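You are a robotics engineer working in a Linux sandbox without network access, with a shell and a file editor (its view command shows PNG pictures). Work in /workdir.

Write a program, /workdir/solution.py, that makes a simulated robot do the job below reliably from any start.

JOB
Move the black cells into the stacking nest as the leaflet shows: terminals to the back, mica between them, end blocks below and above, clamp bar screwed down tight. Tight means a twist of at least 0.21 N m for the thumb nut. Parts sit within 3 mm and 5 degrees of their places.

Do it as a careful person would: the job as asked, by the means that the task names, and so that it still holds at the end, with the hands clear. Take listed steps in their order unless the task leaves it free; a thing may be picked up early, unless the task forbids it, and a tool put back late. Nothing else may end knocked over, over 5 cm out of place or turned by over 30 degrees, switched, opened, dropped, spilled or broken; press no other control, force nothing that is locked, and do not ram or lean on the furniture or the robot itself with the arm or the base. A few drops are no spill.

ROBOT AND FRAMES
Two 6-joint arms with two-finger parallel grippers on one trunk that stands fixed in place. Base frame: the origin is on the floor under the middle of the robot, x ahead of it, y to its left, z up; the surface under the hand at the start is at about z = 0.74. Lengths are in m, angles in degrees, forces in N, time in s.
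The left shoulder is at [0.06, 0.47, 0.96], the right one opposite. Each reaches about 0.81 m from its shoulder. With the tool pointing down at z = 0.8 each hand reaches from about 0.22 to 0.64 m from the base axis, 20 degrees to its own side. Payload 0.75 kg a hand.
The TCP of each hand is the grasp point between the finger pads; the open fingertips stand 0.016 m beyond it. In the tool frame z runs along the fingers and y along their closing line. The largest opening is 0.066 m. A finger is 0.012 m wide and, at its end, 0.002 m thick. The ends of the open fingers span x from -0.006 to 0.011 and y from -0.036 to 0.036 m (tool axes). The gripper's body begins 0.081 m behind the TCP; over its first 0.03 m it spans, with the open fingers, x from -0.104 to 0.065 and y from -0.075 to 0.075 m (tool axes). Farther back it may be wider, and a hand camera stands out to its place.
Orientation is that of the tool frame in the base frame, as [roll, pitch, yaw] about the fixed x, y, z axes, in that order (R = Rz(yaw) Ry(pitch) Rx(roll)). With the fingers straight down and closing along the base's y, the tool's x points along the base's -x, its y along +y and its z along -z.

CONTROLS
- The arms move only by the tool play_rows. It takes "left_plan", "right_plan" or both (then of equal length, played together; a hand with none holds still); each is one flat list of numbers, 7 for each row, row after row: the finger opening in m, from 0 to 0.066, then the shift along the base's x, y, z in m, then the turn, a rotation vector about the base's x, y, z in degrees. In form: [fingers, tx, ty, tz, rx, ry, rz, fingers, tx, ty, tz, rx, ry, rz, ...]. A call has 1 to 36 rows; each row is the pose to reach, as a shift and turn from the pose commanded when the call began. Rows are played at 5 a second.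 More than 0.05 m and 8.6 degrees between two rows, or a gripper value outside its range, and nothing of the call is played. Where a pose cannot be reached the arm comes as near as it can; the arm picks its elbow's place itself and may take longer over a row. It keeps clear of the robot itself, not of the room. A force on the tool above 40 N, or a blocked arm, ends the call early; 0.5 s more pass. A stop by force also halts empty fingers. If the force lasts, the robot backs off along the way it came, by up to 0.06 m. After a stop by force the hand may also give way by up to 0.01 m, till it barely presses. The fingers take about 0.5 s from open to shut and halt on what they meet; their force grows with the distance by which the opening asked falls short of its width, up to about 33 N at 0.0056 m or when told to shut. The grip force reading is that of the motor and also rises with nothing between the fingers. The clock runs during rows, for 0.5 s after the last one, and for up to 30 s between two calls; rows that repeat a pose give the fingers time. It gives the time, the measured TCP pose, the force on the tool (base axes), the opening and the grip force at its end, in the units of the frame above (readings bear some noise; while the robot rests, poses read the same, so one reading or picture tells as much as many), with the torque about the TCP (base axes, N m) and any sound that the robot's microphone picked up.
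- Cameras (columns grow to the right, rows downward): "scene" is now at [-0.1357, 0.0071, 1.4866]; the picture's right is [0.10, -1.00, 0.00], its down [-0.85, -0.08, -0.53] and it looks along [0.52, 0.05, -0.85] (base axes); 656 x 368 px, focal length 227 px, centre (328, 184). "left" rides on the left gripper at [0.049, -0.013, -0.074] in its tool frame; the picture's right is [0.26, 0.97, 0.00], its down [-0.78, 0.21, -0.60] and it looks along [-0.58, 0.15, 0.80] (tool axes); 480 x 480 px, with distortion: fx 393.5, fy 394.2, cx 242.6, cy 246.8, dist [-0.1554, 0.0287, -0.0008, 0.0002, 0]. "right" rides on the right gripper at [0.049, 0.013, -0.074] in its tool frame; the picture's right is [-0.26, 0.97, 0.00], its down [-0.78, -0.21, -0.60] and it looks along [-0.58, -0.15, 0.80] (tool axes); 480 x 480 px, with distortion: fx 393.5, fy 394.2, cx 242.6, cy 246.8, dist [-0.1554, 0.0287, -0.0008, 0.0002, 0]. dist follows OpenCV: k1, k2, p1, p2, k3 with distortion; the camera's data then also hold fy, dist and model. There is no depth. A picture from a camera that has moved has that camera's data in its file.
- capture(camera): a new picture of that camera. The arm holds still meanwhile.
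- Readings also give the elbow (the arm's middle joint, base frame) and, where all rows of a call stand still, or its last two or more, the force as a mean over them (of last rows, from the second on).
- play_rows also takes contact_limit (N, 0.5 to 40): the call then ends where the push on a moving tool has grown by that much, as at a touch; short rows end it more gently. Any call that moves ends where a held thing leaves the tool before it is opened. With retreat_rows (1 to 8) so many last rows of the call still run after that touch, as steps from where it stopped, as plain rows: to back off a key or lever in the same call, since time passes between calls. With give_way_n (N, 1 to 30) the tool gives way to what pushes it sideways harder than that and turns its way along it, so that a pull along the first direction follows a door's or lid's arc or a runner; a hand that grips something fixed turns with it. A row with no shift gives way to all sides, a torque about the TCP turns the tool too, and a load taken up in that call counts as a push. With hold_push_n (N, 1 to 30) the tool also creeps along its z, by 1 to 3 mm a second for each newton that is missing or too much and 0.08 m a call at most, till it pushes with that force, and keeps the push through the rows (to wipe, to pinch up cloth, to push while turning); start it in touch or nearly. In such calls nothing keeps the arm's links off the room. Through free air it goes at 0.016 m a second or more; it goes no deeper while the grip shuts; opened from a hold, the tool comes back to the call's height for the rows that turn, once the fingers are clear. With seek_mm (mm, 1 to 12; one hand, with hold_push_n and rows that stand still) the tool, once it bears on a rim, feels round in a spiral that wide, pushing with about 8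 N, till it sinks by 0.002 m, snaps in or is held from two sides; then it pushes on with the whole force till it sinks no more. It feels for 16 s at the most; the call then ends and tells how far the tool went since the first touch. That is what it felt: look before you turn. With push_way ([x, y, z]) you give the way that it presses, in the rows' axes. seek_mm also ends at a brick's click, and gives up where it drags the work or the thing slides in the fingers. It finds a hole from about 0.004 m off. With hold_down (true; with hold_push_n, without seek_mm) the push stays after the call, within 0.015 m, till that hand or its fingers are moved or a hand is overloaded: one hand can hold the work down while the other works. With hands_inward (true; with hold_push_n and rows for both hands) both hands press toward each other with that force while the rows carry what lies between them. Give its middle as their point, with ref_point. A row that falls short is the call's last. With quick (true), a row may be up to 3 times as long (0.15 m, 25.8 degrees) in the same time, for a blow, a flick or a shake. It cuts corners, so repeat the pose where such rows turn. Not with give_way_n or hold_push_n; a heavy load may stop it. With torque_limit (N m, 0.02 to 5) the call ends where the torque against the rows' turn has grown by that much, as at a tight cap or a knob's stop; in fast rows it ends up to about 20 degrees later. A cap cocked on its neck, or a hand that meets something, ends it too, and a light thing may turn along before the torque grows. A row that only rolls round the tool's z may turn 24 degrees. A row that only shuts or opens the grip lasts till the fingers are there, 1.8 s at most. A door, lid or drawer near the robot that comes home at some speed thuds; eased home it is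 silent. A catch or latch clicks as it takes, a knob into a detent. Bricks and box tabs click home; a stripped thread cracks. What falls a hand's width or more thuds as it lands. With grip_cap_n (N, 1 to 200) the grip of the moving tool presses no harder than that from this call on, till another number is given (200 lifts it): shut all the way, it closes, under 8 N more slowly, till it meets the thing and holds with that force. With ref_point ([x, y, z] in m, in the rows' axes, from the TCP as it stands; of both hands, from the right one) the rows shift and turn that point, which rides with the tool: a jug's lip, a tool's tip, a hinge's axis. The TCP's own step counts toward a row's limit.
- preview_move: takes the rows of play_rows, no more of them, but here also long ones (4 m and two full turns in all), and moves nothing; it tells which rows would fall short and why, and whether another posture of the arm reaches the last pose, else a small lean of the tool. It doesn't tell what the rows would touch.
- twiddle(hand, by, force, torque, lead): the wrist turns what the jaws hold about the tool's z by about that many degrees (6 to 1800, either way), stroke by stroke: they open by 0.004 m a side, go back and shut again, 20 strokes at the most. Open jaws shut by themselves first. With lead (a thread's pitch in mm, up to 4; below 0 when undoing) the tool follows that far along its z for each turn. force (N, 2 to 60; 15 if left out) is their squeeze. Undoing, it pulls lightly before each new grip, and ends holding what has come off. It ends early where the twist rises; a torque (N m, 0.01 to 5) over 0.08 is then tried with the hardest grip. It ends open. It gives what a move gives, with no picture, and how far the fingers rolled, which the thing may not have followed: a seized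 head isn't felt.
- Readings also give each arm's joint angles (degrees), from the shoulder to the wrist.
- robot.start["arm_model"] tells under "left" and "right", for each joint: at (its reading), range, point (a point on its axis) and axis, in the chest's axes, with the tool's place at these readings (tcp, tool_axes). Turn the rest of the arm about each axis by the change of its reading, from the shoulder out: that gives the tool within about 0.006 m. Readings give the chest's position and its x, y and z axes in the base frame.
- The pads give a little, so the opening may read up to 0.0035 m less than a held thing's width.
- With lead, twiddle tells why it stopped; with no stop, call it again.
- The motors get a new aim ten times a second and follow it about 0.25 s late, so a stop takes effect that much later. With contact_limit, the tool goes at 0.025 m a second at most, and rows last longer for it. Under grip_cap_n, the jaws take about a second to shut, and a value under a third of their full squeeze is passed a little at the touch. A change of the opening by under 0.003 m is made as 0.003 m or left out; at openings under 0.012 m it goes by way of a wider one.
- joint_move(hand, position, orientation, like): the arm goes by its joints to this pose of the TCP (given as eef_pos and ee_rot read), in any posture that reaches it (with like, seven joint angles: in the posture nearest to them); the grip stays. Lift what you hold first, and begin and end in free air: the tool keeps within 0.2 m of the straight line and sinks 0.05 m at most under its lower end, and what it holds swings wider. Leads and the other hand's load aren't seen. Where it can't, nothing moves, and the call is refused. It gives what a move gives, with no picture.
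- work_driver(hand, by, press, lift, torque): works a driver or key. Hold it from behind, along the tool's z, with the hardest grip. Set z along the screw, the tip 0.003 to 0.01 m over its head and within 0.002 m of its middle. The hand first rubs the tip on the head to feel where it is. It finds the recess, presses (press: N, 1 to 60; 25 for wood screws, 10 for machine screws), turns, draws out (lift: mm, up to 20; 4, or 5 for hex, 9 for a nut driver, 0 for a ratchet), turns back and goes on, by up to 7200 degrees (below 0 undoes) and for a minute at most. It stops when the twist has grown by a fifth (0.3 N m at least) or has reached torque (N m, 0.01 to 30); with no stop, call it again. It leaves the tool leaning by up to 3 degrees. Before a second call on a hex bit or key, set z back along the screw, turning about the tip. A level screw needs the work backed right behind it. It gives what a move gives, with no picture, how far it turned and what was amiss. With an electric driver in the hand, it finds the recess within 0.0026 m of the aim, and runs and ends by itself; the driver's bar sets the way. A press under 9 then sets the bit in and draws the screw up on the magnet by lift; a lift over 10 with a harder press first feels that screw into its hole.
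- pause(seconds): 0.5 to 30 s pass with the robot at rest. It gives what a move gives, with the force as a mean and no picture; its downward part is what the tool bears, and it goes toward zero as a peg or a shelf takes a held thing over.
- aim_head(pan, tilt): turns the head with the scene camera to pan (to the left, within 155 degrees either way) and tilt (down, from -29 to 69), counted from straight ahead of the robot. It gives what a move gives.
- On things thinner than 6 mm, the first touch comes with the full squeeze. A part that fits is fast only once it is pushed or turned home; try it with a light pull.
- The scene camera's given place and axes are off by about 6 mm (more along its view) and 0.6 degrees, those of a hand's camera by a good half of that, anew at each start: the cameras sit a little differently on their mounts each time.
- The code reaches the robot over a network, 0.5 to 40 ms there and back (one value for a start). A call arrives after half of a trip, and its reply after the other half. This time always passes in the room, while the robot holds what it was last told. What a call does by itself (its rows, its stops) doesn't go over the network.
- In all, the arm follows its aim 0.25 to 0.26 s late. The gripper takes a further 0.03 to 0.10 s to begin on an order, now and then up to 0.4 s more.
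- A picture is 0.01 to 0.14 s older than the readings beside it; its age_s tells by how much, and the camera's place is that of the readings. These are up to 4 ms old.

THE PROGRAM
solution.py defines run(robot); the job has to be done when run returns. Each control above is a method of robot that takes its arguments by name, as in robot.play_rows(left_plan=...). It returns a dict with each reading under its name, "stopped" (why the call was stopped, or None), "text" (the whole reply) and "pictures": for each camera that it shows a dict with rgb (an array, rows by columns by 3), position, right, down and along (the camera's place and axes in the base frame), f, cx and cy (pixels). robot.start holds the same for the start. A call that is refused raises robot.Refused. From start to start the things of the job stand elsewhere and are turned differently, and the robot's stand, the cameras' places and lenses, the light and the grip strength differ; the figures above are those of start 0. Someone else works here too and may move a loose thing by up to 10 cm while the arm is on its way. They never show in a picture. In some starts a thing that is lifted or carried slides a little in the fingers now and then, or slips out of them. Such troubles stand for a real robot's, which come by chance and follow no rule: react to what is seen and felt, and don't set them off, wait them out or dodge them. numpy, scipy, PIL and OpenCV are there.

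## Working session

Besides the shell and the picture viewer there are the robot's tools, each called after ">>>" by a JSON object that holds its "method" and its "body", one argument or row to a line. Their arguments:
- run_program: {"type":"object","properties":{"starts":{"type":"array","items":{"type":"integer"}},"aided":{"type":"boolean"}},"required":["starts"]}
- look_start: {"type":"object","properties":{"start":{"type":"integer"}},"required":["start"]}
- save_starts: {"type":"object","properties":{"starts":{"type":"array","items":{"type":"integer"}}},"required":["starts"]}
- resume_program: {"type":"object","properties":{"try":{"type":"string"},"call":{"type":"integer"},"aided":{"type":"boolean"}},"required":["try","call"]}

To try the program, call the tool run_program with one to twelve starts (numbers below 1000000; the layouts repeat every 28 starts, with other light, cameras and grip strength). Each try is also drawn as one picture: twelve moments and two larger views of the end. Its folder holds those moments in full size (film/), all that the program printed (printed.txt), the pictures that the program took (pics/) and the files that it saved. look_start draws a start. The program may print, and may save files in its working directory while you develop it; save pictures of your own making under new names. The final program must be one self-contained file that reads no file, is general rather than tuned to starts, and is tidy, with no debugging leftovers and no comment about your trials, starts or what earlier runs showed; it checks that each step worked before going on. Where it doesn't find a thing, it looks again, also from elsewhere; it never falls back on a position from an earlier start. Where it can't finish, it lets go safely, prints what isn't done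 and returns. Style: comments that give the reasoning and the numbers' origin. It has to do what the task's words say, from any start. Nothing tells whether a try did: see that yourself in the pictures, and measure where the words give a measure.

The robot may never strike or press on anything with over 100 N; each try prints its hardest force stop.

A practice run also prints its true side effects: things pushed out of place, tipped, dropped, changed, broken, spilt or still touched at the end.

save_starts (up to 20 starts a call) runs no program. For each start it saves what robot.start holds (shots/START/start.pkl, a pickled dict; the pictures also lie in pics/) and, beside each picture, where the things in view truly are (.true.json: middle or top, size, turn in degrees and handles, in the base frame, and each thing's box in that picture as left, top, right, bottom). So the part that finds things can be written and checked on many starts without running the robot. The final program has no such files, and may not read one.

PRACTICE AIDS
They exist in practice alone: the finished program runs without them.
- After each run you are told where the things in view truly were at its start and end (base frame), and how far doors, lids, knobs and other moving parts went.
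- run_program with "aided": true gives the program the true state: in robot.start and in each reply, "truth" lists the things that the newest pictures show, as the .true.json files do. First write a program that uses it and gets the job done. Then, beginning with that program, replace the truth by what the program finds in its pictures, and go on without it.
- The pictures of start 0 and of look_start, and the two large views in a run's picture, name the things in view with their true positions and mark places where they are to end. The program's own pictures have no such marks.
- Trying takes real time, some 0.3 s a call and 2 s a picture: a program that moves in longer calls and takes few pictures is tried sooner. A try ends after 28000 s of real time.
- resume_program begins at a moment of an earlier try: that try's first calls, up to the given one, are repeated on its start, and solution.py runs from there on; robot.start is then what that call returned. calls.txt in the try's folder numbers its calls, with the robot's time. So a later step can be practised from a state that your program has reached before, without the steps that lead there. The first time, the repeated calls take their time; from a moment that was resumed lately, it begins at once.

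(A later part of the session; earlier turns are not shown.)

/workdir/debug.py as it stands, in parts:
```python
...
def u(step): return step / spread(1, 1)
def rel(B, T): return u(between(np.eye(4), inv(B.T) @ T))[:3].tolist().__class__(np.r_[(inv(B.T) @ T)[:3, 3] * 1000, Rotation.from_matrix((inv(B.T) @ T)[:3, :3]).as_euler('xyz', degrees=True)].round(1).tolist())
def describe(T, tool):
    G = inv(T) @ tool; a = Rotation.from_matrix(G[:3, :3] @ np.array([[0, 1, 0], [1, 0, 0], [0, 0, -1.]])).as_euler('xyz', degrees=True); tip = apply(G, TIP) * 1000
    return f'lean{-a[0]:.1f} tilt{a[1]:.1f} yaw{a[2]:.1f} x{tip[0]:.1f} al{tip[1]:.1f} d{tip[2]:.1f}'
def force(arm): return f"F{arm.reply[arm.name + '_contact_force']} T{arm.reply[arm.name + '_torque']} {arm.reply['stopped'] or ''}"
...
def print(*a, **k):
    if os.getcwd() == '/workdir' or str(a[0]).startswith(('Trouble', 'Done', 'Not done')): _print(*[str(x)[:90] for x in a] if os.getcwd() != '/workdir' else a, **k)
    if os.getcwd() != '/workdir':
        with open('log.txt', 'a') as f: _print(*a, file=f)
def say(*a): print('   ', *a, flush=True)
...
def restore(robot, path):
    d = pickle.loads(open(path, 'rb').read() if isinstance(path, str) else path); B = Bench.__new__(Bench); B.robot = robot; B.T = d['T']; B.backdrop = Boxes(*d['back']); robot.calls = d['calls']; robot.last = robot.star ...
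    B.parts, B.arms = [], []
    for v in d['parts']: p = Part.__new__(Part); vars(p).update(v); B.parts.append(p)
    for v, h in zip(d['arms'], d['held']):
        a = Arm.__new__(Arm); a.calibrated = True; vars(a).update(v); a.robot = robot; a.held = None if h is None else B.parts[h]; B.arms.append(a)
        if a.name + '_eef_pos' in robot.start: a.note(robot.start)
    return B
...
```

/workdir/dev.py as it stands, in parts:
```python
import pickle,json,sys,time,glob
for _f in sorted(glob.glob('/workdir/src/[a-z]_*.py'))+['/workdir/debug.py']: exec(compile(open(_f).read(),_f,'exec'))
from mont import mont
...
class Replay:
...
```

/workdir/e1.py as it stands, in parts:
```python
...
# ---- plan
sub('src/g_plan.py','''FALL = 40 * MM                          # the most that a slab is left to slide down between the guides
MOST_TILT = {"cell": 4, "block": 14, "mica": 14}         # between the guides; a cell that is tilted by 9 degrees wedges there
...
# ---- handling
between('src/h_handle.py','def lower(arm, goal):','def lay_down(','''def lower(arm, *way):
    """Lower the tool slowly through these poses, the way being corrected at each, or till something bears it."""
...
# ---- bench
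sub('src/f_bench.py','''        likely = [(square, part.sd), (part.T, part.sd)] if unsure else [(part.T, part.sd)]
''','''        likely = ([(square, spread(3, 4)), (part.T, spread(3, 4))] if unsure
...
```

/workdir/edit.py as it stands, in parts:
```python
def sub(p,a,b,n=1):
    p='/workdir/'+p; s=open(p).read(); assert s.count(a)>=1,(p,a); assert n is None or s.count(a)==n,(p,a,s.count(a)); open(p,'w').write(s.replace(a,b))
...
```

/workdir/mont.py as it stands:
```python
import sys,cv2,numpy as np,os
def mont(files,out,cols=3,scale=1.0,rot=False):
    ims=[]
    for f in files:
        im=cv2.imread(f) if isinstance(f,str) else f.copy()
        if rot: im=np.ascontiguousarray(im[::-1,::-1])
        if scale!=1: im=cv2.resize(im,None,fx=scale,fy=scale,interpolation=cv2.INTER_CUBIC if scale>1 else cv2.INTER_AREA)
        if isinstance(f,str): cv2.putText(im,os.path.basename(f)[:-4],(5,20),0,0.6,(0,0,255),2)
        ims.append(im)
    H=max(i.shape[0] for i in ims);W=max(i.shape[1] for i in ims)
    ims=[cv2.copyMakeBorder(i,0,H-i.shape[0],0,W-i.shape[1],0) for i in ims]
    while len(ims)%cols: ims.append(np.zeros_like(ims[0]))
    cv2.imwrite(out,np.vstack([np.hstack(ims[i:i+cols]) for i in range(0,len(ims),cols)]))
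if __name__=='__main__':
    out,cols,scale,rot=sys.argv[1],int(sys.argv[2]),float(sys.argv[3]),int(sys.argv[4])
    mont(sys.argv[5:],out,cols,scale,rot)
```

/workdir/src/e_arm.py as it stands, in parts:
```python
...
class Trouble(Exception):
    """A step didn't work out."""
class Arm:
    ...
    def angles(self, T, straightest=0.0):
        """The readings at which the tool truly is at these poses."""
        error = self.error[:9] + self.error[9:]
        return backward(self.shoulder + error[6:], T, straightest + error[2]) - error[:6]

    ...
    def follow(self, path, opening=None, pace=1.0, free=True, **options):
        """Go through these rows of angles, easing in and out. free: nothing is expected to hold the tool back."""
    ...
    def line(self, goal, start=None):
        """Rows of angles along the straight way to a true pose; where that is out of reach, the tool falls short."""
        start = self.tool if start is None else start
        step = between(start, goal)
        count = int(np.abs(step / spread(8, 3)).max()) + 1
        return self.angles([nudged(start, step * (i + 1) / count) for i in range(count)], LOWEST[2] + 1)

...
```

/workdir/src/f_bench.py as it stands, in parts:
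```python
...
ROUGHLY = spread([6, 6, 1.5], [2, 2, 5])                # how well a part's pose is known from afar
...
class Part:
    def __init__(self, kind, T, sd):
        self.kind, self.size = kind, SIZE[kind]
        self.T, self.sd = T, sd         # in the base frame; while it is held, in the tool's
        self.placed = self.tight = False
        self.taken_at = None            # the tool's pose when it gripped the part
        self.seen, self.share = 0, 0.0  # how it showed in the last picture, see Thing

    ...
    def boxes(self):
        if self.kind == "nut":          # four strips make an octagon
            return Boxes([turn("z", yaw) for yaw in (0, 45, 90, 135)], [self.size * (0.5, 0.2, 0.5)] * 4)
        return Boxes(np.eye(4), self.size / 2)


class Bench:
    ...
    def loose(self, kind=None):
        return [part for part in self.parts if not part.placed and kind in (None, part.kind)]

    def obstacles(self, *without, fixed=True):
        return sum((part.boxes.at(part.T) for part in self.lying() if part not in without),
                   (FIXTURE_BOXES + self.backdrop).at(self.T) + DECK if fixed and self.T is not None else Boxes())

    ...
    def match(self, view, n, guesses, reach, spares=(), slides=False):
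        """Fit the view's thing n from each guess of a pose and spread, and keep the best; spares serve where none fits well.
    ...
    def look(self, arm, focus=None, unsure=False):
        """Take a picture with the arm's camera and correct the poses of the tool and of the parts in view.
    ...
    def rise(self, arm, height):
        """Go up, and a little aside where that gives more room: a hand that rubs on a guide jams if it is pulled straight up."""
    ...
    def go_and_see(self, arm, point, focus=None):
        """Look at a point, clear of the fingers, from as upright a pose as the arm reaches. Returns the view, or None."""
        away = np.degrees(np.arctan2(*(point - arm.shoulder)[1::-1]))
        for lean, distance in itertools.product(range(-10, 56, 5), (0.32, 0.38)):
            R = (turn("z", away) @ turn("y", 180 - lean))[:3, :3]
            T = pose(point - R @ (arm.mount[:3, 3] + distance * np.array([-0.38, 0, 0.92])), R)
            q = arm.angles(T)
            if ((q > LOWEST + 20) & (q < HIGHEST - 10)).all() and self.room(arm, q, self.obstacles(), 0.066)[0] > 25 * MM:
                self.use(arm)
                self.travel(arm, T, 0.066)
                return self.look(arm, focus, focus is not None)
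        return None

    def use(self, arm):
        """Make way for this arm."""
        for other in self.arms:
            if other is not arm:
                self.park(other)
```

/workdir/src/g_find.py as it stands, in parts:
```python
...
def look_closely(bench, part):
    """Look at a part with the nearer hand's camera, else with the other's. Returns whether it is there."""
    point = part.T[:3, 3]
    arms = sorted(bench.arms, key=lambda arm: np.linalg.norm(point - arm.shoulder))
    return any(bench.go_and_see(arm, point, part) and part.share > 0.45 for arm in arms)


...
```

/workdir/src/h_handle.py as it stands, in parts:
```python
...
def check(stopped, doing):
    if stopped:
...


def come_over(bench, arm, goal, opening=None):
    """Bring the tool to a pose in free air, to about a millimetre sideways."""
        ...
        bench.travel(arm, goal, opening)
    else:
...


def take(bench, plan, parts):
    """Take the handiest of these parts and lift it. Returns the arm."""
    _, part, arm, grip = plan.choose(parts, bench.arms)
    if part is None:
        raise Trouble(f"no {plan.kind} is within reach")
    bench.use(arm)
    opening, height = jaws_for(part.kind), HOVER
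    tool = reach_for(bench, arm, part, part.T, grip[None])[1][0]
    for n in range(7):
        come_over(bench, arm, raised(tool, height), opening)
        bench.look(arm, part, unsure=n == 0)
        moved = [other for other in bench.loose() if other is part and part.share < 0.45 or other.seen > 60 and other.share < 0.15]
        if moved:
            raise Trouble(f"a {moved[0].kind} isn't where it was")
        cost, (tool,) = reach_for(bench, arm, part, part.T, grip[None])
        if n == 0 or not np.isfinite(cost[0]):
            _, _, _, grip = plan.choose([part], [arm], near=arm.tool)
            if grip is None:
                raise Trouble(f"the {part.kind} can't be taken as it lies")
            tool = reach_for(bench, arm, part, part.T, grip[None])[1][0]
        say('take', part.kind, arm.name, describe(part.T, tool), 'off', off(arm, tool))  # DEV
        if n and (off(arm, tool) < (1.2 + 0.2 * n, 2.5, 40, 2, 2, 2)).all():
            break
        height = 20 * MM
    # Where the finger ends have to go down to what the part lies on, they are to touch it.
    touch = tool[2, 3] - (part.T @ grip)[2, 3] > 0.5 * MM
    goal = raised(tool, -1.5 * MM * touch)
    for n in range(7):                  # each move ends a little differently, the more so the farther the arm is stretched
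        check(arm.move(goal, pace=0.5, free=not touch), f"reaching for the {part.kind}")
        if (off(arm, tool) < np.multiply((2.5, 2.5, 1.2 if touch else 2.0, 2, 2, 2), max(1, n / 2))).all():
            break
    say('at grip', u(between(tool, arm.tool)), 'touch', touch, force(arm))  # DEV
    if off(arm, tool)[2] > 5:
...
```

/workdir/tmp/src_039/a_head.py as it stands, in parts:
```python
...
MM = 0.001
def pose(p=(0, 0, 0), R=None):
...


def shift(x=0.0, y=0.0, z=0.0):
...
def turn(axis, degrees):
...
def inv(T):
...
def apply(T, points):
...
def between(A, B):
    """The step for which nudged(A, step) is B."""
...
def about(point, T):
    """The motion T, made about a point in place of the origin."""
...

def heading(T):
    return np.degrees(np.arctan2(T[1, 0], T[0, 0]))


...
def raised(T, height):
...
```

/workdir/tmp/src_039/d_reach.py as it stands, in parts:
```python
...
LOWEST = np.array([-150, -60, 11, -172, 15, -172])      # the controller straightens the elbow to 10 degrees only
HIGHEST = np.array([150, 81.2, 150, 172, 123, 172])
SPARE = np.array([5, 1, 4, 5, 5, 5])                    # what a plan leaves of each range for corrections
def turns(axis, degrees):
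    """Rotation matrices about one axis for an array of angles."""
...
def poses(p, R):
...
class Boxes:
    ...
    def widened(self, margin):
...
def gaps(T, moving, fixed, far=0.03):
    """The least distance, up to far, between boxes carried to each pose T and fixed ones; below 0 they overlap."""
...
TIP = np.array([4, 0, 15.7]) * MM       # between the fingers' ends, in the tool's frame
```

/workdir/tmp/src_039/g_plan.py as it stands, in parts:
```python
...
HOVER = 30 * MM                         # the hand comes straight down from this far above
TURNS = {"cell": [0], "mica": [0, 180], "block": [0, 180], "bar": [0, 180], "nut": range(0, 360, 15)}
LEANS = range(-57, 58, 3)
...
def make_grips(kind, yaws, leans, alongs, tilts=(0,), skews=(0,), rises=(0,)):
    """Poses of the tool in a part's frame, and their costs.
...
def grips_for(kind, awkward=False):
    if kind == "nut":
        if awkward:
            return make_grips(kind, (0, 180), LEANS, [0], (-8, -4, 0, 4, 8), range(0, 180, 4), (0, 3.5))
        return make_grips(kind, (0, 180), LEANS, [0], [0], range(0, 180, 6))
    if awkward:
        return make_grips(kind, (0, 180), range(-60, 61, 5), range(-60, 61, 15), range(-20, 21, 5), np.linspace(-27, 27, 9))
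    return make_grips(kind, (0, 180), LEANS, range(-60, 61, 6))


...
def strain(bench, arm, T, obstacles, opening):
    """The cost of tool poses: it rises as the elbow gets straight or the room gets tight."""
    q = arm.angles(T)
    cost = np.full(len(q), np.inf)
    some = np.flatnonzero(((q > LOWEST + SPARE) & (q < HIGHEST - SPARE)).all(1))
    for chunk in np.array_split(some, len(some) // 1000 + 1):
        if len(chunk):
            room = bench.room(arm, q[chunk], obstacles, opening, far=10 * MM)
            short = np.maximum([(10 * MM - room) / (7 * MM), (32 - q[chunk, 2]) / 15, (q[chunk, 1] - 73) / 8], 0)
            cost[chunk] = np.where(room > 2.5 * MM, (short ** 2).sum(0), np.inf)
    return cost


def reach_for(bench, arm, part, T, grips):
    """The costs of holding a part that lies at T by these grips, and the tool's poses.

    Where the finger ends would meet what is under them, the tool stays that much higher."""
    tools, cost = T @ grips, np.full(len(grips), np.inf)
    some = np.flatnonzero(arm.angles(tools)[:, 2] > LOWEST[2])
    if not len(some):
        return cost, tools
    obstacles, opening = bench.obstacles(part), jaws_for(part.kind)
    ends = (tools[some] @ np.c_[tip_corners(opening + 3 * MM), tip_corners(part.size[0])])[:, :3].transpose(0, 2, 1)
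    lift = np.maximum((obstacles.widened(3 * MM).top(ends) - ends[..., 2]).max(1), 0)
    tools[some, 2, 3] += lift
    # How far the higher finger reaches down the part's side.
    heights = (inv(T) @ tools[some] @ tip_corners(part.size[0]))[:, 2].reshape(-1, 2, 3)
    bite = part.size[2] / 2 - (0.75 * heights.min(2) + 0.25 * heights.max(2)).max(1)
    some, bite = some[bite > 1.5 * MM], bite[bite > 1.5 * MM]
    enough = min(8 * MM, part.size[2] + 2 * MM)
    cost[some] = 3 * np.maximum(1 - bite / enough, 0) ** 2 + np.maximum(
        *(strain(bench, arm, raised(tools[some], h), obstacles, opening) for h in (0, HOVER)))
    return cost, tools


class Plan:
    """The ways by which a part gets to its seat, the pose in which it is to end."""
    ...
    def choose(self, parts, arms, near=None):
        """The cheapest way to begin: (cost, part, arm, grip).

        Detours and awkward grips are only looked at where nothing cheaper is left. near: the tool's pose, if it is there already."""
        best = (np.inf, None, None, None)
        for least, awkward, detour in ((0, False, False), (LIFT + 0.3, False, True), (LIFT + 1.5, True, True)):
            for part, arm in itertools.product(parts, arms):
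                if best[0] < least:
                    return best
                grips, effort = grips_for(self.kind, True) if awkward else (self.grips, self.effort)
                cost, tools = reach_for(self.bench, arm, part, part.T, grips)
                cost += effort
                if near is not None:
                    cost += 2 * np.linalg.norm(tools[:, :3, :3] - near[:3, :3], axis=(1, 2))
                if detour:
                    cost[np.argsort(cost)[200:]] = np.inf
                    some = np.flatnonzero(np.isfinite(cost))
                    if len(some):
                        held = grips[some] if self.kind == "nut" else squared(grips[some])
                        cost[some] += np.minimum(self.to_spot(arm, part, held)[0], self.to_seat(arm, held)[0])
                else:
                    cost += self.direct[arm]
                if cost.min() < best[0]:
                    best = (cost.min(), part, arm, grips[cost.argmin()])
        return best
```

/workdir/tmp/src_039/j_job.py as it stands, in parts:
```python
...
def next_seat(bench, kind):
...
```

```bash
cd /workdir && python3 - <<'E'
import glob,re,os
for r in sorted(glob.glob('runs/03[0-9]_start*')+glob.glob('runs/022_start*')):
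    f=r+'/log.txt' if os.path.exists(r+'/log.txt') else r+'/printed.txt'
    if not os.path.exists(f): continue
    L=open(f).read().split('\n'); last=None
    for i,l in enumerate(L):
        m=re.match(r'\s+take (\w+) (\w+) lean(\S+) tilt(\S+) yaw(\S+) x\S+ al(\S+) d(\S+)',l)
        if m: last=m
        if l.strip().startswith('at grip') and last and last[1]!='nut':
            s=(float(last[5])+90)%180-90
            if abs(s)>3 or abs(float(last[4]))>2:
                nxt=[x.strip()[:75] for x in L[i+1:i+5] if 'look' not in x][:2]
                print(r[5:],int(r.split('start')[1])%28,last[1],last[2][0],'lean',last[3],'tilt',last[4],'skew',round(s),'al',last[6],'d',last[7],'|',l.strip()[8:40],'|',' '.join(nxt)[:90])
E
```

```text
022_start29 1 block r lean 35.0 tilt 0.0 skew -14 al 45.0 d -1.3 | [-0.9 -0.3  0.5  0.   0.1  0.3]  | opening 0.052 33.2 held lean35.0 tilt0.2 yaw176.8 x0.1 al43.1 d-2.8 at [99.3, -212.0, 44.7
022_start29 1 block r lean 30.0 tilt 0.0 skew -14 al 45.0 d -4.0 | [-1.2 -0.5 -0.6 -0.   0.2  0.3]  | opening 0.0528 32.1 held lean14.8 tilt-3.6 yaw178.3 x-0.8 al39.7 d-5.5 at [-117.3, 2.4, 38
022_start29 1 block r lean 35.0 tilt 0.0 skew -7 al -45.0 d -4.0 | [ 0.1 -0.  -1.  -0.4 -0.1 -0.1]  | opening 0.0528 32.4 held lean18.0 tilt-0.9 yaw-1.8 x0.1 al-43.0 d-5.9 at [-153.4, -211.0, 
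022_start29 1 block r lean 35.0 tilt 0.0 skew -7 al -45.0 d -4.0 | [ 0.4  0.1 -0.2  0.   0.1 -0.2]  | opening 0.0525 33.1 held lean31.0 tilt-0.5 yaw-4.0 x-0.1 al-42.9 d-4.5 at [-140.2, -196.2,
022_start29 1 block r lean 35.0 tilt 0.0 skew -7 al -45.0 d -4.0 | [ 1.1  0.2 -0.8  0.2 -0.3 -0.2]  | opening 0.0526 33.0 held lean28.8 tilt2.9 yaw-3.4 x-0.5 al-30.2 d-5.6 at [-141.3, -210.6, 
022_start29 1 block r lean 35.0 tilt 0.0 skew -7 al -45.0 d -4.0 | [-0.9 -1.7 -1.2 -0.4  0.4 -0. ]  | opening 0.0526 32.6 held lean16.7 tilt-0.2 yaw-2.2 x0.0 al-46.7 d-6.3 at [-141.3, -193.7, 
022_start29 1 block r lean 35.0 tilt 0.0 skew -7 al -45.0 d -4.0 | [ 0.5 -0.2 -1.4  0.2  0.1 -0.1]  | opening 0.0528 32.5 held lean17.5 tilt-1.5 yaw-2.0 x0.1 al-42.5 d-5.9 at [-139.1, -196.4, 
022_start29 1 block r lean 35.0 tilt 0.0 skew -7 al -45.0 d -4.0 | [ 1.6  1.6  0.7  0.4 -0.4  0.1]  | opening 0.0532 32.6 held lean19.3 tilt-3.0 yaw-3.2 x0.2 al-40.2 d-3.4 at [-135.5, -196.4, 
022_start29 1 block r lean 35.0 tilt 0.0 skew -7 al -45.0 d -4.0 | [ 1.  -0.9 -0.6 -0.1 -0.1  0. ]  | opening 0.0528 32.1 held lean17.7 tilt-0.5 yaw-1.8 x0.0 al-44.8 d-5.6 at [-139.4, -196.9, 
022_start29 1 block r lean 35.0 tilt 0.0 skew -7 al -45.0 d -4.0 | [ 0.7 -0.7 -0.2  0.2 -0.  -0.1]  | opening 0.0529 32.2 held lean29.1 tilt-2.1 yaw-3.4 x1.0 al-43.9 d-9.5 at [-138.4, -194.4, 
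022_start29 1 block r lean 35.0 tilt 0.0 skew -7 al 45.0 d -4.0 | [ 0.9  0.4 -1.5 -0.2  0.   0. ]  | opening 0.0525 32.3 held lean30.6 tilt-0.8 yaw176.1 x0.1 al42.8 d-6.1 at [-138.2, -199.2, 
022_start29 1 block r lean 35.0 tilt 0.0 skew -7 al -45.0 d -4.0 | [-0.5 -0.7 -0.2 -0.1  0.1  0.1]  | opening 0.0526 32.7 held lean27.7 tilt-1.0 yaw-3.1 x0.0 al-40.8 d-4.3 at [-142.7, -202.8, 
022_start29 1 block r lean 35.0 tilt 0.0 skew -7 al -45.0 d -4.0 | [ 1.1 -1.1 -0.4  0.3  0.1 -0.2]  | opening 0.0526 33.2 held lean30.5 tilt-1.6 yaw-3.7 x0.8 al-44.6 d-8.3 at [-140.7, -195.4, 
022_start29 1 block r lean 35.0 tilt -0.0 skew -7 al -45.0 d -4.0 | [ 0.1  0.9  0.6  0.2  0.1 -0.1]  | opening 0.0524 32.4 held lean30.3 tilt-0.8 yaw-4.0 x-0.1 al-41.6 d-3.6 at [-139.7, -195.7,
022_start29 1 block r lean 35.0 tilt 0.0 skew -7 al -45.0 d -4.0 | [ 1.  -1.1  1.1  0.1 -0.3 -0.3]  | opening 0.0524 32.9 held lean29.3 tilt-1.3 yaw-3.6 x-0.0 al-42.6 d-3.1 at [-137.8, -197.9,
022_start29 1 block r lean 35.0 tilt 0.0 skew -7 al -45.0 d -4.0 | [ 0.6  0.4 -0.5  0.2 -0.1  0. ]  | opening 0.053 32.9 held lean30.3 tilt-1.6 yaw-3.3 x1.0 al-43.2 d-9.2 at [-141.2, -196.3, 5
022_start29 1 block r lean 35.0 tilt 0.0 skew -7 al -45.0 d -4.0 | [-0.4 -0.1 -0.8 -0.1  0.2  0. ]  | opening 0.0526 33.0 held lean30.6 tilt-1.9 yaw-3.6 x1.0 al-43.7 d-9.3 at [-139.3, -197.2, 
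022_start29 1 block r lean 35.0 tilt 0.0 skew -7 al -45.0 d -4.0 | [ 0.5 -0.9  0.3  0.1  0.1 -0.2]  | opening 0.0526 32.3 held lean28.9 tilt-1.0 yaw-3.6 x-0.0 al-42.5 d-4.0 at [-135.7, -197.6,
022_start29 1 block r lean 35.0 tilt 0.0 skew -7 al -45.0 d -4.0 | [ 0.3 -0.4 -0.8  0.1 -0.1 -0. ]  | opening 0.0525 32.8 held lean29.6 tilt-1.8 yaw-3.3 x0.9 al-42.4 d-8.7 at [-137.3, -195.3, 
022_start29 1 block r lean 35.0 tilt 0.0 skew -7 al -45.0 d -4.0 | [ 0.3 -0.1 -0.7  0.  -0.1 -0.3]  | opening 0.0526 32.7 held lean30.1 tilt-0.7 yaw-3.9 x-0.1 al-42.3 d-4.3 at [-141.4, -197.2,
022_start29 1 block r lean 35.0 tilt 0.0 skew -7 al -45.0 d -4.0 | [-1.8 -1.3 -0.2 -0.3  0.5 -0.1]  | opening 0.0525 33.4 held lean29.0 tilt-0.4 yaw-3.3 x-0.1 al-41.1 d-4.4 at [-144.0, -201.9,
022_start29 1 block r lean 35.0 tilt -0.0 skew -7 al -45.0 d -4.0 | [ 0.3 -1.2 -0.2 -0.   0.2 -0.1]  | opening 0.0526 32.8 held lean29.1 tilt-0.8 yaw-3.7 x-0.0 al-42.4 d-4.2 at [-138.7, -196.5,
022_start29 1 block r lean 35.0 tilt -0.0 skew -7 al -45.0 d -4.0 | [-1.2 -0.8 -0.6 -0.2  0.2 -0. ]  | opening 0.0526 32.8 held lean19.1 tilt-2.6 yaw-1.9 x0.2 al-43.3 d-4.9 at [-138.3, -196.9, 
022_start29 1 block r lean 35.0 tilt 0.0 skew -7 al -45.0 d -4.0 | [ 0.4 -0.2  0.7  0.3  0.1  0.4]  | opening 0.0526 32.7 held lean29.9 tilt-0.7 yaw-3.9 x-0.1 al-42.6 d-3.7 at [-139.8, -194.4,
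022_start29 1 block r lean 35.0 tilt 0.0 skew -7 al -45.0 d -4.0 | [ 0.3 -0.3  0.4  0.1  0.1  0.1]  | opening 0.0525 32.2 held lean30.1 tilt-0.8 yaw-3.9 x-0.0 al-42.8 d-3.9 at [-141.7, -196.3,
022_start29 1 block r lean 35.0 tilt 0.0 skew -7 al -45.0 d -4.0 | [ 1.4  0.3  0.1  0.2 -0.1 -0.1]  | opening 0.0526 32.6 held lean31.3 tilt-0.5 yaw-4.2 x-0.1 al-42.3 d-4.3 at [-141.4, -195.8,
022_start29 1 block r lean 35.0 tilt 0.0 skew -7 al -45.0 d -4.0 | [-1.  -1.5  0.3 -0.2  0.2 -0.3]  | opening 0.0526 33.1 held lean29.6 tilt-0.9 yaw-3.6 x-0.0 al-44.0 d-3.6 at [-141.8, -198.1,
022_start29 1 block r lean 35.0 tilt 0.0 skew -7 al -45.0 d -4.0 | [ 0.6  0.7 -0.   0.2 -0.3 -0. ]  | opening 0.0525 32.7 held lean31.8 tilt-0.6 yaw-4.2 x-0.1 al-42.1 d-4.6 at [-138.5, -193.1,
022_start29 1 block r lean 35.0 tilt 0.0 skew -7 al -45.0 d -4.0 | [-0.  -0.8  0.7  0.1 -0.   0.1]  | opening 0.0526 33.2 held lean29.9 tilt-2.0 yaw-3.5 x0.8 al-44.1 d-8.2 at [-140.8, -197.9, 
022_start29 1 block r lean 35.0 tilt -0.0 skew -7 al -45.0 d -4.0 | [ 1.   0.8  0.7  0.2 -0.  -0.3]  | opening 0.0525 32.3 held lean29.5 tilt-0.7 yaw-3.7 x-0.1 al-40.8 d-3.4 at [-135.1, -197.4,
022_start29 1 block r lean 35.0 tilt 0.0 skew -7 al -45.0 d -4.0 | [ 1.  -0.6 -1.   0.  -0.1 -0.2]  | opening 0.053 32.8 held lean17.5 tilt-0.3 yaw-1.9 x0.0 al-45.3 d-5.9 at [-137.8, -192.5, 3
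022_start29 1 block r lean 35.0 tilt 0.0 skew -7 al -45.0 d -4.0 | [-0.3 -0.3 -0.7  0.   0.1 -0.2]  | opening 0.0526 32.3 held lean19.0 tilt-2.9 yaw-2.0 x0.2 al-41.9 d-5.0 at [-137.7, -197.1, 
022_start29 1 block r lean 35.0 tilt 0.0 skew -7 al -45.0 d -4.0 | [-0.8 -1.2 -0.  -0.3  0.2 -0.2]  | opening 0.0528 33.2 held lean30.1 tilt-1.8 yaw-3.4 x0.9 al-44.4 d-8.7 at [-139.5, -194.0, 
022_start29 1 block r lean 35.0 tilt 0.0 skew -7 al -45.0 d -4.0 | [ 0.3 -0.2 -0.1 -0.  -0.   0.1]  | opening 0.0526 32.2 held lean27.0 tilt-1.4 yaw-3.0 x0.1 al-39.4 d-4.3 at [-137.8, -200.7, 
022_start40 12 block r lean 55.0 tilt 0.0 skew -27 al -15.0 d -0.9 | [ 2.5 -3.1 -0.  -0.1 -0.5 -0.2]  | opening 0.0521 31.8 held lean55.3 tilt0.2 yaw152.7 x1.5 al-18.0 d-0.3 at [146.8, -237.5, 4
022_start43 15 block r lean -40.0 tilt -5.0 skew -27 al -0.0 d 1.3 | [ 0.9  0.7  1.1  0.  -0.2  0.2]  | opening 0.0531 32.9 held lean-40.5 tilt0.3 yaw-4.5 x0.8 al0.4 d3.7 at [187.6, -200.5, 34.0
022_start54 26 block r lean 50.0 tilt 0.0 skew -14 al 15.0 d -4.0 | [ 2.  -0.8 -0.4 -0.  -0.3 -0.2]  | opening 0.0528 27.7 held lean49.9 tilt0.2 yaw-6.1 x-0.0 al31.6 d-6.8 at [120.7, -187.9, 44
030_start59 3 block r lean -40.0 tilt 0.0 skew -27 al -0.0 d -2.1 | [ 5.   2.9 12.3  0.5 -1.8  0.7]  | Trouble: the fingers didn't get down beside the block head cell [-0.3, -1.8, 39.5, -0.1, -
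030_start59 3 block r lean -45.0 tilt 0.0 skew -27 al -30.0 d -1.3 | [ 4.2  1.4  7.6  0.1 -1.6  0.7]  | Trouble: the fingers didn't get down beside the block head cell [-0.3, -1.8, 39.5, -0.1, -
030_start59 3 block r lean -40.0 tilt -5.0 skew -27 al -15.0 d 1.4 | [ 1.7  1.   1.2 -0.1 -0.6  0.2]  | opening 0.0523 32.5 held lean-39.6 tilt-5.0 yaw-4.1 x0.4 al-18.1 d3.2 at [205.8, -194.3, 3
030_start69 13 block r lean -40.0 tilt 0.0 skew -20 al 0.0 d -1.5 | [ 1.5  0.3  0.7  0.3 -0.5  0.3]  | opening 0.0521 32.7 held lean-37.5 tilt-2.0 yaw-3.1 x0.5 al-3.5 d1.8 at [162.3, -205.9, 36
030_start70 14 cell l lean -30.0 tilt 0.0 skew -7 al -15.0 d -4.0 | [ 0.9  0.1 -0.6  0.  -0.4  0.1]  | opening 0.0534 32.7 held lean-30.0 tilt2.6 yaw173.3 x-0.0 al-15.2 d-6.0 at [82.7, 380.4, 5
030_start82 26 block r lean 45.0 tilt 0.0 skew -7 al 60.0 d -1.2 | [ 1.7 -0.8  1.   0.2  0.3 -0.6]  | opening 0.0516 32.7 held lean49.1 tilt-1.4 yaw-0.8 x0.0 al61.2 d-2.2 at [116.3, -203.4, 37
037_start63 7 block r lean -40.0 tilt 0.0 skew -20 al 0.0 d -1.0 | [ 1.7  1.5  0.4  0.2 -0.4  0.2]  | opening 0.0517 22.4 held lean-34.5 tilt-0.2 yaw-0.7 x-0.1 al-1.6 d2.4 at [151.8, -181.0, 3
037_start76 20 block r lean -40.0 tilt 0.0 skew -27 al 15.0 d -4.0 | [ 1.7 -0.7  1.1  0.  -0.4 -0.2]  | opening 0.0531 32.6 held lean-39.0 tilt-0.3 yaw-5.1 x0.7 al13.4 d-4.2 at [140.8, -199.8, 4
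037_start85 1 cell l lean -25.0 tilt -5.0 skew 0 al -0.0 d -6.3 | [ 1.  -0.4  1.   0.1 -0.  -0.2]  | opening 0.0515 32.7 held lean-25.2 tilt-4.3 yaw179.9 x-0.5 al-0.1 d-4.9 at [84.9, 380.5, 5
037_start85 1 block r lean -40.0 tilt 0.0 skew -7 al -15.0 d -4.0 | [ 2.2  0.   0.7 -0.  -0.6  0.1]  | opening 0.0527 33.2 held lean-41.8 tilt-1.1 yaw-4.9 x0.4 al-15.6 d-3.6 at [103.5, -216.4, 
038_start64 8 block r lean -45.0 tilt 0.0 skew -20 al 15.0 d 0.1 | [ 1.9 -1.7  0.3  0.1 -0.4 -0. ]  | opening 0.052 31.7 held lean-41.9 tilt-2.9 yaw178.9 x-0.6 al18.6 d2.1 at [173.5, -206.5, 3
038_start74 18 block r lean -40.0 tilt 0.0 skew -20 al 0.0 d -4.0 | [ 0.6 -0.2  1.2  0.2 -0.5 -0. ]  | opening 0.0539 32.7 held lean-38.0 tilt-0.3 yaw-8.3 x2.3 al-1.8 d-2.1 at [139.5, -207.9, 4
038_start80 24 block r lean -35.0 tilt 0.0 skew -7 al -15.0 d -4.0 | [ 1.6 -1.   0.9 -0.3 -0.5 -0. ]  | opening 0.0529 28.7 held lean-42.8 tilt-4.0 yaw-4.1 x2.8 al-16.1 d-2.0 at [119.7, -208.8, 
038_start83 27 mica r lean -20.0 tilt -15.0 skew 0 al 30.0 d -7.8 | [ 0.5 -0.7  0.5 -0.1  0.   0.3]  | opening 0.0475 30.1 Trouble: the fingers didn't get the mica
038_start83 27 mica r lean -25.0 tilt -10.0 skew 0 al 60.0 d -4.3 | [ 1.6  0.7  0.8  0.2 -0.6  0.5]  | opening 0.0506 30.0 held lean-24.8 tilt5.7 yaw-179.3 x0.2 al58.4 d-1.9 at [140.0, -381.9, 
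038_start86 2 mica l lean -0.0 tilt -5.0 skew 0 al 15.0 d -2.7 | [ 1.4 -1.9 -0.6 -0.4 -0.2  0.2]  | opening 0.0511 32.5 held lean0.6 tilt-4.2 yaw179.2 x-0.2 al13.0 d-4.2 at [-184.2, -115.9, 
039_start104 20 block l lean 45.0 tilt -15.0 skew 0 al 60.6 d -3.4 | [-0.3 -1.2  1.1  0.1 -0.1 -0.1]  | opening 0.0528 32.5 held lean53.0 tilt-13.1 yaw-0.4 x-1.4 al62.9 d-2.0 at [151.9, -198.9, 
039_start108 24 block r lean -40.0 tilt 0.0 skew -7 al 0.0 d -4.0 | [-0.7  1.3 -1.   0.1  0.5  0. ]  | opening 0.0529 21.1 held lean-40.5 tilt-0.0 yaw-5.9 x0.4 al0.7 d-5.2 at [121.4, -205.3, 46
039_start110 26 block r lean 50.0 tilt -0.0 skew -14 al 15.0 d -4.0 | [ 1.2  0.3  0.8  0.2 -0.2  0.1]  | opening 0.0521 33.3 held lean50.4 tilt-0.2 yaw-3.3 x2.2 al13.0 d-4.6 at [118.6, -206.5, 42
039_start113 1 cell l lean -25.0 tilt -5.0 skew 0 al 0.0 d -6.3 | [-0.6 -0.5  0.1  0.1  0.1 -0.1]  | opening 0.0515 31.0 held lean-24.0 tilt-3.3 yaw-180.0 x-0.4 al-0.3 d-7.0 at [82.9, 378.8, 
039_start68 12 block r lean 55.0 tilt 0.0 skew -20 al -30.0 d 0.3 | [ 1.4 -1.5  0.2  0.5 -0.8  0.1]  | opening 0.0515 32.7 held lean48.4 tilt-0.2 yaw-179.2 x-0.6 al-47.5 d1.9 at [164.9, -228.8,
039_start71 15 block r lean -40.0 tilt -5.0 skew -27 al 0.0 d 1.1 | [ 2.7  3.3  6.4  0.6 -1.4  0.6]  | Trouble: the fingers didn't get down beside the block head cell [-0.4, -1.1, 39.5, -0.6, 0
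039_start87 3 block r lean -40.0 tilt 0.0 skew -27 al -0.0 d -2.2 | [ 4.2  1.1  5.3  0.1 -1.1  0.2]  | Trouble: the fingers didn't get down beside the block head cell [0.8, -2.4, 39.5, -0.2, 0.
039_start87 3 block r lean -40.0 tilt 0.0 skew -27 al -15.0 d -1.5 | [ 4.7  1.   5.2  0.4 -1.3  0.2]  | Trouble: the fingers didn't get down beside the block head cell [0.8, -2.4, 39.5, -0.2, 0.
039_start87 3 block r lean 50.0 tilt -0.0 skew -27 al -45.0 d 2.1 | [ 7.5  0.8 12.5  0.9  0.8 -1.9]  | Trouble: the fingers didn't get down beside the block head cell [0.8, -2.4, 39.5, -0.2, 0.
039_start87 3 block r lean 50.0 tilt 0.0 skew -27 al -45.0 d 1.2 | [ 8.2  0.5 13.6  1.2  0.1 -2. ]  | Trouble: the fingers didn't get down beside the block head cell [0.8, -2.4, 39.5, -0.2, 0.
039_start87 3 block r lean 50.0 tilt 0.0 skew -27 al -45.0 d 1.4 | [ 7.1  0.7 13.2  1.5  0.7 -1.9]  | Trouble: the fingers didn't get down beside the block head cell [0.8, -2.4, 39.5, -0.2, 0.
039_start87 3 block r lean -40.0 tilt 0.0 skew -27 al -15.0 d -2.4 | [ 3.9  0.5  5.9  0.4 -1.1  0.4]  | Trouble: the fingers didn't get down beside the block head cell [0.8, -2.4, 39.5, -0.2, 0.
039_start87 3 block r lean 50.0 tilt 5.0 skew -27 al -30.0 d 1.1 | [ 5.3  0.8 13.1  0.5  0.2 -0.8]  | Trouble: the fingers didn't get down beside the block head cell [0.8, -2.4, 39.5, -0.2, 0.
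039_start87 3 block r lean 50.0 tilt 5.0 skew -27 al -45.0 d 0.5 | [ 6.7  3.6 12.5  2.   0.4 -2.1]  | Trouble: the fingers didn't get down beside the block head cell [0.8, -2.4, 39.5, -0.2, 0.
039_start87 3 block r lean 50.0 tilt 5.0 skew -27 al -60.1 d 2.9 | [-0.2 -0.1  1.2 -0.7  0.2 -0.1]  | opening 0.0528 27.7 held lean49.0 tilt6.0 yaw-178.5 x-0.5 al-61.7 d0.6 at [226.0, -191.6, 
039_start87 3 block r lean -40.0 tilt 0.0 skew -20 al 15.0 d -1.9 | [ 1.5  0.2  0.1  0.3 -0.3 -0.2]  | opening 0.0525 28.1 held lean-40.1 tilt0.1 yaw175.7 x-0.2 al17.6 d-0.2 at [215.7, -227.6, 
039_start97 13 block r lean -40.0 tilt 0.0 skew -20 al 0.0 d -1.7 | [ 0.8 -0.1  0.7  0.4 -0.2  0.4]  | opening 0.0525 26.7 held lean-37.5 tilt-0.5 yaw-1.1 x0.4 al0.9 d1.4 at [161.3, -208.7, 37.
039_start98 14 cell l lean -30.0 tilt 0.0 skew -7 al -15.0 d -4.0 | [-0.1 -0.6  0.7 -0.1  0.1 -0.3]  | opening 0.0534 32.4 held lean-29.8 tilt-0.1 yaw173.4 x-0.3 al-15.0 d-3.2 at [86.4, 379.5, 
039_start98 14 bar l lean -30.0 tilt 0.0 skew 7 al 45.0 d -2.0 | [-1.4  0.   0.1 -0.1  0.2  0.1]  | opening 0.0238 32.6 held lean-31.0 tilt0.2 yaw-178.7 x0.3 al43.9 d-1.8 at [-95.5, 4.2, 34.
```

```bash
cd /workdir && cat > t9.py <<'E'
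from dev import *
B=restore(Replay(None),'runs/039_start71/ck436.pkl')
arm=B.arms[1]; part=B.loose('block')[0]; print(rel(B,part.T), B.T[:3,3]*1000)
G={s:make_grips('block',(0,180),range(-60,61,5),range(-60,61,15),(-10,-5,0,5,10),sk) for s,sk in ((0,[0]),(14,[-14,-7]),(20,[-20]),(27,[-27]))}
for y in (-200,-240,-300):
  for x in (172,180,190,205,220):
    row=[]
    for h in (13,0,-10,-20,-30,-45):
        T=B.T@shift(x*MM,y*MM,6*MM)@turn('z',h)
        col=gaps(raised(T,0.002),part.boxes,B.obstacles(part))[0]<0
        row.append(('*' if col else ' ')+'/'.join('  - ' if not np.isfinite(c) else f'{c:4.1f}' for c in [(reach_for(B,arm,part,T,g)[0]+e).min() for g,e in G.values()]))
    print(y,x,' |'.join(row))
E
time python3 t9.py
```

```text
[186.7, -199.7, 5.0, -0.1, 4.5, 11.4] [477.5  63.5 740. ]
-200 172 *  - /  - /  - / 5.6 |   - / 3.3/ 3.7/ 4.5 |* 1.4/ 1.8/ 3.4/ 4.4 |* 0.6/ 1.5/ 3.3/ 4.4 |* 0.4/ 1.4/ 3.3/ 4.3 |* 0.3/ 1.3/ 3.3/ 4.3
-200 180 *  - /  - /  - / 7.1 |   - / 3.8/ 4.0/ 4.7 |* 2.9/ 2.1/ 3.5/ 4.5 |* 0.7/ 1.6/ 3.4/ 4.4 |* 0.5/ 1.4/ 3.3/ 4.4 |* 0.3/ 1.4/ 3.3/ 4.4
-200 190    - /  - /  - /  -  |   - / 5.5/ 4.5/ 5.0 |  4.0/ 2.6/ 3.7/ 4.6 |* 1.0/ 1.8/ 3.5/ 4.5 |* 0.6/ 1.5/ 3.4/ 4.4 |* 0.4/ 1.4/ 3.4/ 4.4
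-200 205    - /  - /  - /  -  |   - /  - / 6.6/ 5.5 |   - / 3.6/ 4.1/ 4.8 |  1.6/ 2.1/ 3.7/ 4.6 |  0.8/ 1.7/ 3.5/ 4.5 |  0.5/ 1.5/ 3.5/ 4.5
-200 220    - /  - /  - /  -  |   - /  - /  - / 7.8 |   - / 4.5/ 4.6/ 5.2 |  2.3/ 2.6/ 3.9/ 4.8 |  1.2/ 2.0/ 3.7/ 4.7 |  0.7/ 1.7/ 3.6/ 4.7
-240 172    - /  - / 5.8/ 4.9 |  3.3/ 2.7/ 3.5/ 4.4 |* 0.9/ 1.7/ 3.3/ 4.3 |* 0.5/ 1.4/ 3.2/ 4.2 |* 0.3/ 1.3/ 3.2/ 4.2 |* 0.2/ 1.2/ 3.2/ 4.2
-240 180    - /  - /  - / 5.4 |   - / 3.3/ 3.7/ 4.5 |  1.2/ 1.9/ 3.4/ 4.4 |* 0.7/ 1.5/ 3.3/ 4.3 |* 0.3/ 1.3/ 3.2/ 4.3 |* 0.2/ 1.3/ 3.2/ 4.2
-240 190    - /  - /  - / 7.1 |   - / 4.0/ 4.0/ 4.7 |  1.9/ 2.2/ 3.5/ 4.4 |  0.8/ 1.7/ 3.4/ 4.4 |  0.4/ 1.4/ 3.3/ 4.3 |* 0.3/ 1.3/ 3.3/ 4.3
-240 205    - /  - /  - /  -  |   - / 6.1/ 5.0/ 5.1 |  3.8/ 3.0/ 3.8/ 4.6 |  1.2/ 1.9/ 3.5/ 4.5 |  0.7/ 1.5/ 3.4/ 4.4 |* 0.4/ 1.4/ 3.4/ 4.4
-240 220    - /  - /  - /  -  |   - /  - / 7.3/ 5.9 |   - / 3.9/ 4.2/ 4.9 |  1.9/ 2.3/ 3.7/ 4.6 |  0.9/ 1.8/ 3.5/ 4.5 |  0.5/ 1.5/ 3.5/ 4.5
-300 172 *  - / 4.5/ 3.9/ 4.5 |  2.5/ 2.0/ 3.3/ 4.2 |* 0.5/ 1.3/ 3.1/ 4.2 |* 0.2/ 1.2/ 3.1/ 4.1 |* 0.1/ 1.2/ 3.1/ 4.1 |* 0.1/ 1.1/ 3.1/ 4.1
-300 180 *  - / 5.3/ 5.1/ 4.7 |  3.1/ 2.7/ 3.4/ 4.3 |  0.8/ 1.5/ 3.2/ 4.2 |* 0.3/ 1.3/ 3.1/ 4.2 |* 0.2/ 1.2/ 3.1/ 4.2 |* 0.1/ 1.2/ 3.1/ 4.2
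-300 190    - /  - / 6.0/ 5.2 |   - / 3.2/ 3.6/ 4.4 |  1.4/ 1.7/ 3.3/ 4.3 |  0.5/ 1.4/ 3.2/ 4.2 |* 0.3/ 1.3/ 3.2/ 4.2 |* 0.2/ 1.2/ 3.1/ 4.2
-300 205    - /  - /  - / 7.2 |   - / 5.1/ 4.2/ 4.7 |  3.1/ 2.4/ 3.5/ 4.4 |  0.9/ 1.6/ 3.3/ 4.3 |  0.4/ 1.4/ 3.2/ 4.3 |* 0.3/ 1.3/ 3.2/ 4.3
-300 220    - /  - /  - /  -  |   - /  - / 6.3/ 5.3 |   - / 3.5/ 3.8/ 4.6 |  1.5/ 1.9/ 3.5/ 4.4 |  0.7/ 1.5/ 3.4/ 4.4 |  0.4/ 1.4/ 3.3/ 4.3
real	0m28.809s
user	0m28.585s
sys	0m0.228s
```

```bash
cd /workdir && python3 - <<'E'
from edit import *
P='src/g_plan.py'
sub(P,'''    if awkward:
        return make_grips(kind, (0, 180), range(-60, 61, 5), range(-60, 61, 15), range(-20, 21, 5), np.linspace(-27, 27, 9))''','''    if awkward:                         # at a skew of more than 20 degrees the leaning fingers no longer pass a slab's sides
        return make_grips(kind, (0, 180), range(-60, 61, 5), range(-60, 61, 15), range(-20, 21, 5), np.linspace(-20, 20, 7))''')
sub(P,'''    cost = np.full(len(q), np.inf)
    some = np.flatnonzero(((q > LOWEST + SPARE) & (q < HIGHEST - SPARE)).all(1))
''','''    cost = np.full(len(q), np.inf)
    left = 0.5 if arm.held else 1.0     # a grip never comes out quite as planned, so it may use up half of the margins
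    some = np.flatnonzero(((q > LOWEST + left * SPARE) & (q < HIGHEST - left * SPARE)).all(1))
''')
sub(P,'''np.where(room > 2.5 * MM,''','''np.where(room > left * 2.5 * MM,''')
sub(P,'''    some, bite = some[bite > 1.5 * MM], bite[bite > 1.5 * MM]
''','''    firm = (bite > 1.5 * MM) | (part is arm.held)
    some, bite = some[firm], bite[firm]
''')
sub(P,'''                cost += effort
''','''                cost += effort
                for other, tried in part.tried:     # what hasn't led to the seat before is the less likely to do so now
                    cost += 1.5 * (other == arm.name) * (abs(grips - tried)[:, :3] < (0.12, 0.12, 0.12, 10 * MM)).all((1, 2))
''')
open(P,'a').write('''
    def towing(self, parts):
        """The best way to drag one of these parts into reach: (cost, part, arm, the tool's pose on it, the tool's shift, its last pose).

        The shut fingers press on its nearer end; the other end trails behind, so that the part also turns toward the arm."""
        best = (np.inf, None, None, None, None, None)
        for part, arm in itertools.product(parts, self.bench.arms):
            obstacles = self.bench.obstacles(part)
            end = np.sign(apply(inv(part.T), arm.shoulder)[1]) * part.size[1]
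            ends = [(0, 0.33 * end, part.size[2] / 2), (0, -0.5 * end, 0)]
            point = apply(part.T, ends[0])
            lean, roll = np.array(list(itertools.product(range(0, 56, 5), (0, 180)))).T
            R = turns("z", bearing(point - arm.shoulder)) @ turns("y", 180 - lean) @ turns("z", roll)
            tools = poses(point - R @ TIP, R)
            ease = np.maximum(*(strain(self.bench, arm, raised(tools, h), obstacles, 0.0) for h in (-PRESS, HOVER)))
            for way in range(0, 360, 15) if np.isfinite(ease).any() else ():
                T, step = part.T, turn("z", way)[:3, 0] * 10 * MM
                for n in range(1, 13):
                    head, tail = apply(T, ends)
                    T = pose(step) @ about(head, turn("z", bearing(head + step - tail) - bearing(head - tail))) @ T
                    if gaps(raised(T, 3 * MM), part.boxes.widened(min(n, 5) * MM), obstacles)[0] < 0:
                        break
                    if n % 3 == 0:
                        cost = (np.maximum(ease, strain(self.bench, arm, pose(n * step) @ tools, obstacles, 0.0)) + 0.05 * n
                                + (reach_for(self.bench, arm, part, T, self.grips)[0] + self.effort).min())
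                        if cost.min() < best[0]:
                            best = (cost.min(), part, arm, inv(part.T) @ tools[cost.argmin()], n * step, T)
        return best
''')
sub(P,'''TURNS = {''','''PRESS = 4 * MM                          # a finger aimed this far into a part presses on it with some 10 N
TURNS = {''')
sub('src/a_head.py','''def heading(T):
    return np.degrees(np.arctan2(T[1, 0], T[0, 0]))
''','''def bearing(way):
    return np.degrees(np.arctan2(way[1], way[0]))


def heading(T):
    return bearing(T[:, 0])
''')
sub('src/f_bench.py','''        away = np.degrees(np.arctan2(*(point - arm.shoulder)[1::-1]))
''','')
sub('src/f_bench.py','''turn("z", away)''','''turn("z", bearing(point - arm.shoulder))''')
sub('src/f_bench.py','''        self.taken_at = None  ''','''        self.tried = []                 # the arms and grips that it has been taken by
        self.taken_at = None  ''')
H='src/h_handle.py'
sub(H,'''def take(bench, plan, parts):''','''def tow(bench, plan, parts):
    """Drag one of these parts, which no grip reaches, nearer with the finger ends."""
    _, part, arm, touch, way, T = plan.towing(parts)
    if part is None:
        raise Trouble(f"no {plan.kind} is within reach")
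    bench.use(arm)
    say('tow', _, describe(np.eye(4), touch), way * 1000, rel(bench, part.T), rel(bench, T))  # DEV
    for height in (HOVER, 15 * MM):
        come_over(bench, arm, raised(part.T @ touch, height), 0.0)
        bench.look(arm, part, unsure=height == HOVER)
        if part.share < 0.45:
            raise Trouble(f"a {part.kind} isn't where it was")
    pressed = raised(part.T @ touch, -PRESS)
    for goal in (pressed, pose(way) @ pressed):
        check(arm.follow(arm.line(goal, pressed), pace=0.4, free=False), f"dragging the {part.kind}")
        say('towed', u(between(goal, arm.tool)), force(arm))  # DEV
    part.T, part.sd = T, ROUGHLY
    check(bench.rise(arm, 40 * MM), "leaving a part")
    if not look_closely(bench, part):
        raise Trouble(f"the {part.kind} hasn't followed the fingers")
    say('lies', rel(bench, part.T))  # DEV


def take(bench, plan, parts):''')
sub(H,'''    if part is None:
        raise Trouble(f"no {plan.kind} is within reach")
    bench.use(arm)
    opening, height''','''    if part is None:
        tow(bench, plan, parts)
        _, part, arm, grip = plan.choose(parts, bench.arms)
        if part is None:
            raise Trouble(f"the {plan.kind} is still out of reach")
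    bench.use(arm)
    opening, height''')
sub(H,'''    # Where the finger ends have to go down''','''    part.tried.append((arm.name, grip))
    # Where the finger ends have to go down''')
sub('debug.py','''p = Part.__new__(Part); vars(p).update(v)''','''p = Part.__new__(Part); p.tried = []; vars(p).update(v)''')
E
cat > t9.py <<'E'
from dev import *
for ck in ('runs/039_start71/ck459.pkl','runs/039_start87/ck524.pkl','runs/039_start87/ck777.pkl'):
    B=restore(Replay(None),ck)
    part=B.loose('block')[0]; print(rel(B,part.T))
    t0=time.time(); plan=Plan(B,'block',next_seat(B,'block')); c=plan.choose([part],B.arms); print(c[0], c[3] is not None and describe(np.eye(4),c[3]), time.time()-t0)
    t0=time.time(); c,p,a,touch,way,T=plan.towing([part]); print(c,a.name,describe(np.eye(4),touch),way*1000,rel(B,T),a.angles(part.T@touch), time.time()-t0)
E
python3 t9.py; ls ex3*.py; cat ex34.py | head
```

```text
[190.2, -199.2, 5.0, -0.3, 4.1, 13.4]
inf False 4.7649195194244385
ex3.py
ex30.py
ex31.py
ex32.py
ex33.py
ex34.py
_R = {1098.8: '030_start57/ck473', 1185.3: '030_start82/ck575', 1016.0: '030_start62/ck555'}
_restore = restore
def restore(robot, path):
    t = min(_R, key=lambda t: abs(t - robot.start['t'])); say('resume', _R[t], robot.start['t'])
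    return _restore(robot, f'/workdir/runs/{_R[t]}.pkl')
RESUME = True
_once = []
def STOP(B):
    nuts = [p for p in B.parts if p.kind == 'nut']
    if all(p.tight for p in nuts) and not _once:Traceback (most recent call last):
  File "/workdir/t9.py", line 6, in <module>
    t0=time.time(); c,p,a,touch,way,T=plan.towing([part]); print(c,a.name,describe(np.eye(4),touch),way*1000,rel(B,T),a.angles(part.T@touch), time.time()-t0)
                                                                   ^^^^^^
AttributeError: 'NoneType' object has no attribute 'name'
```

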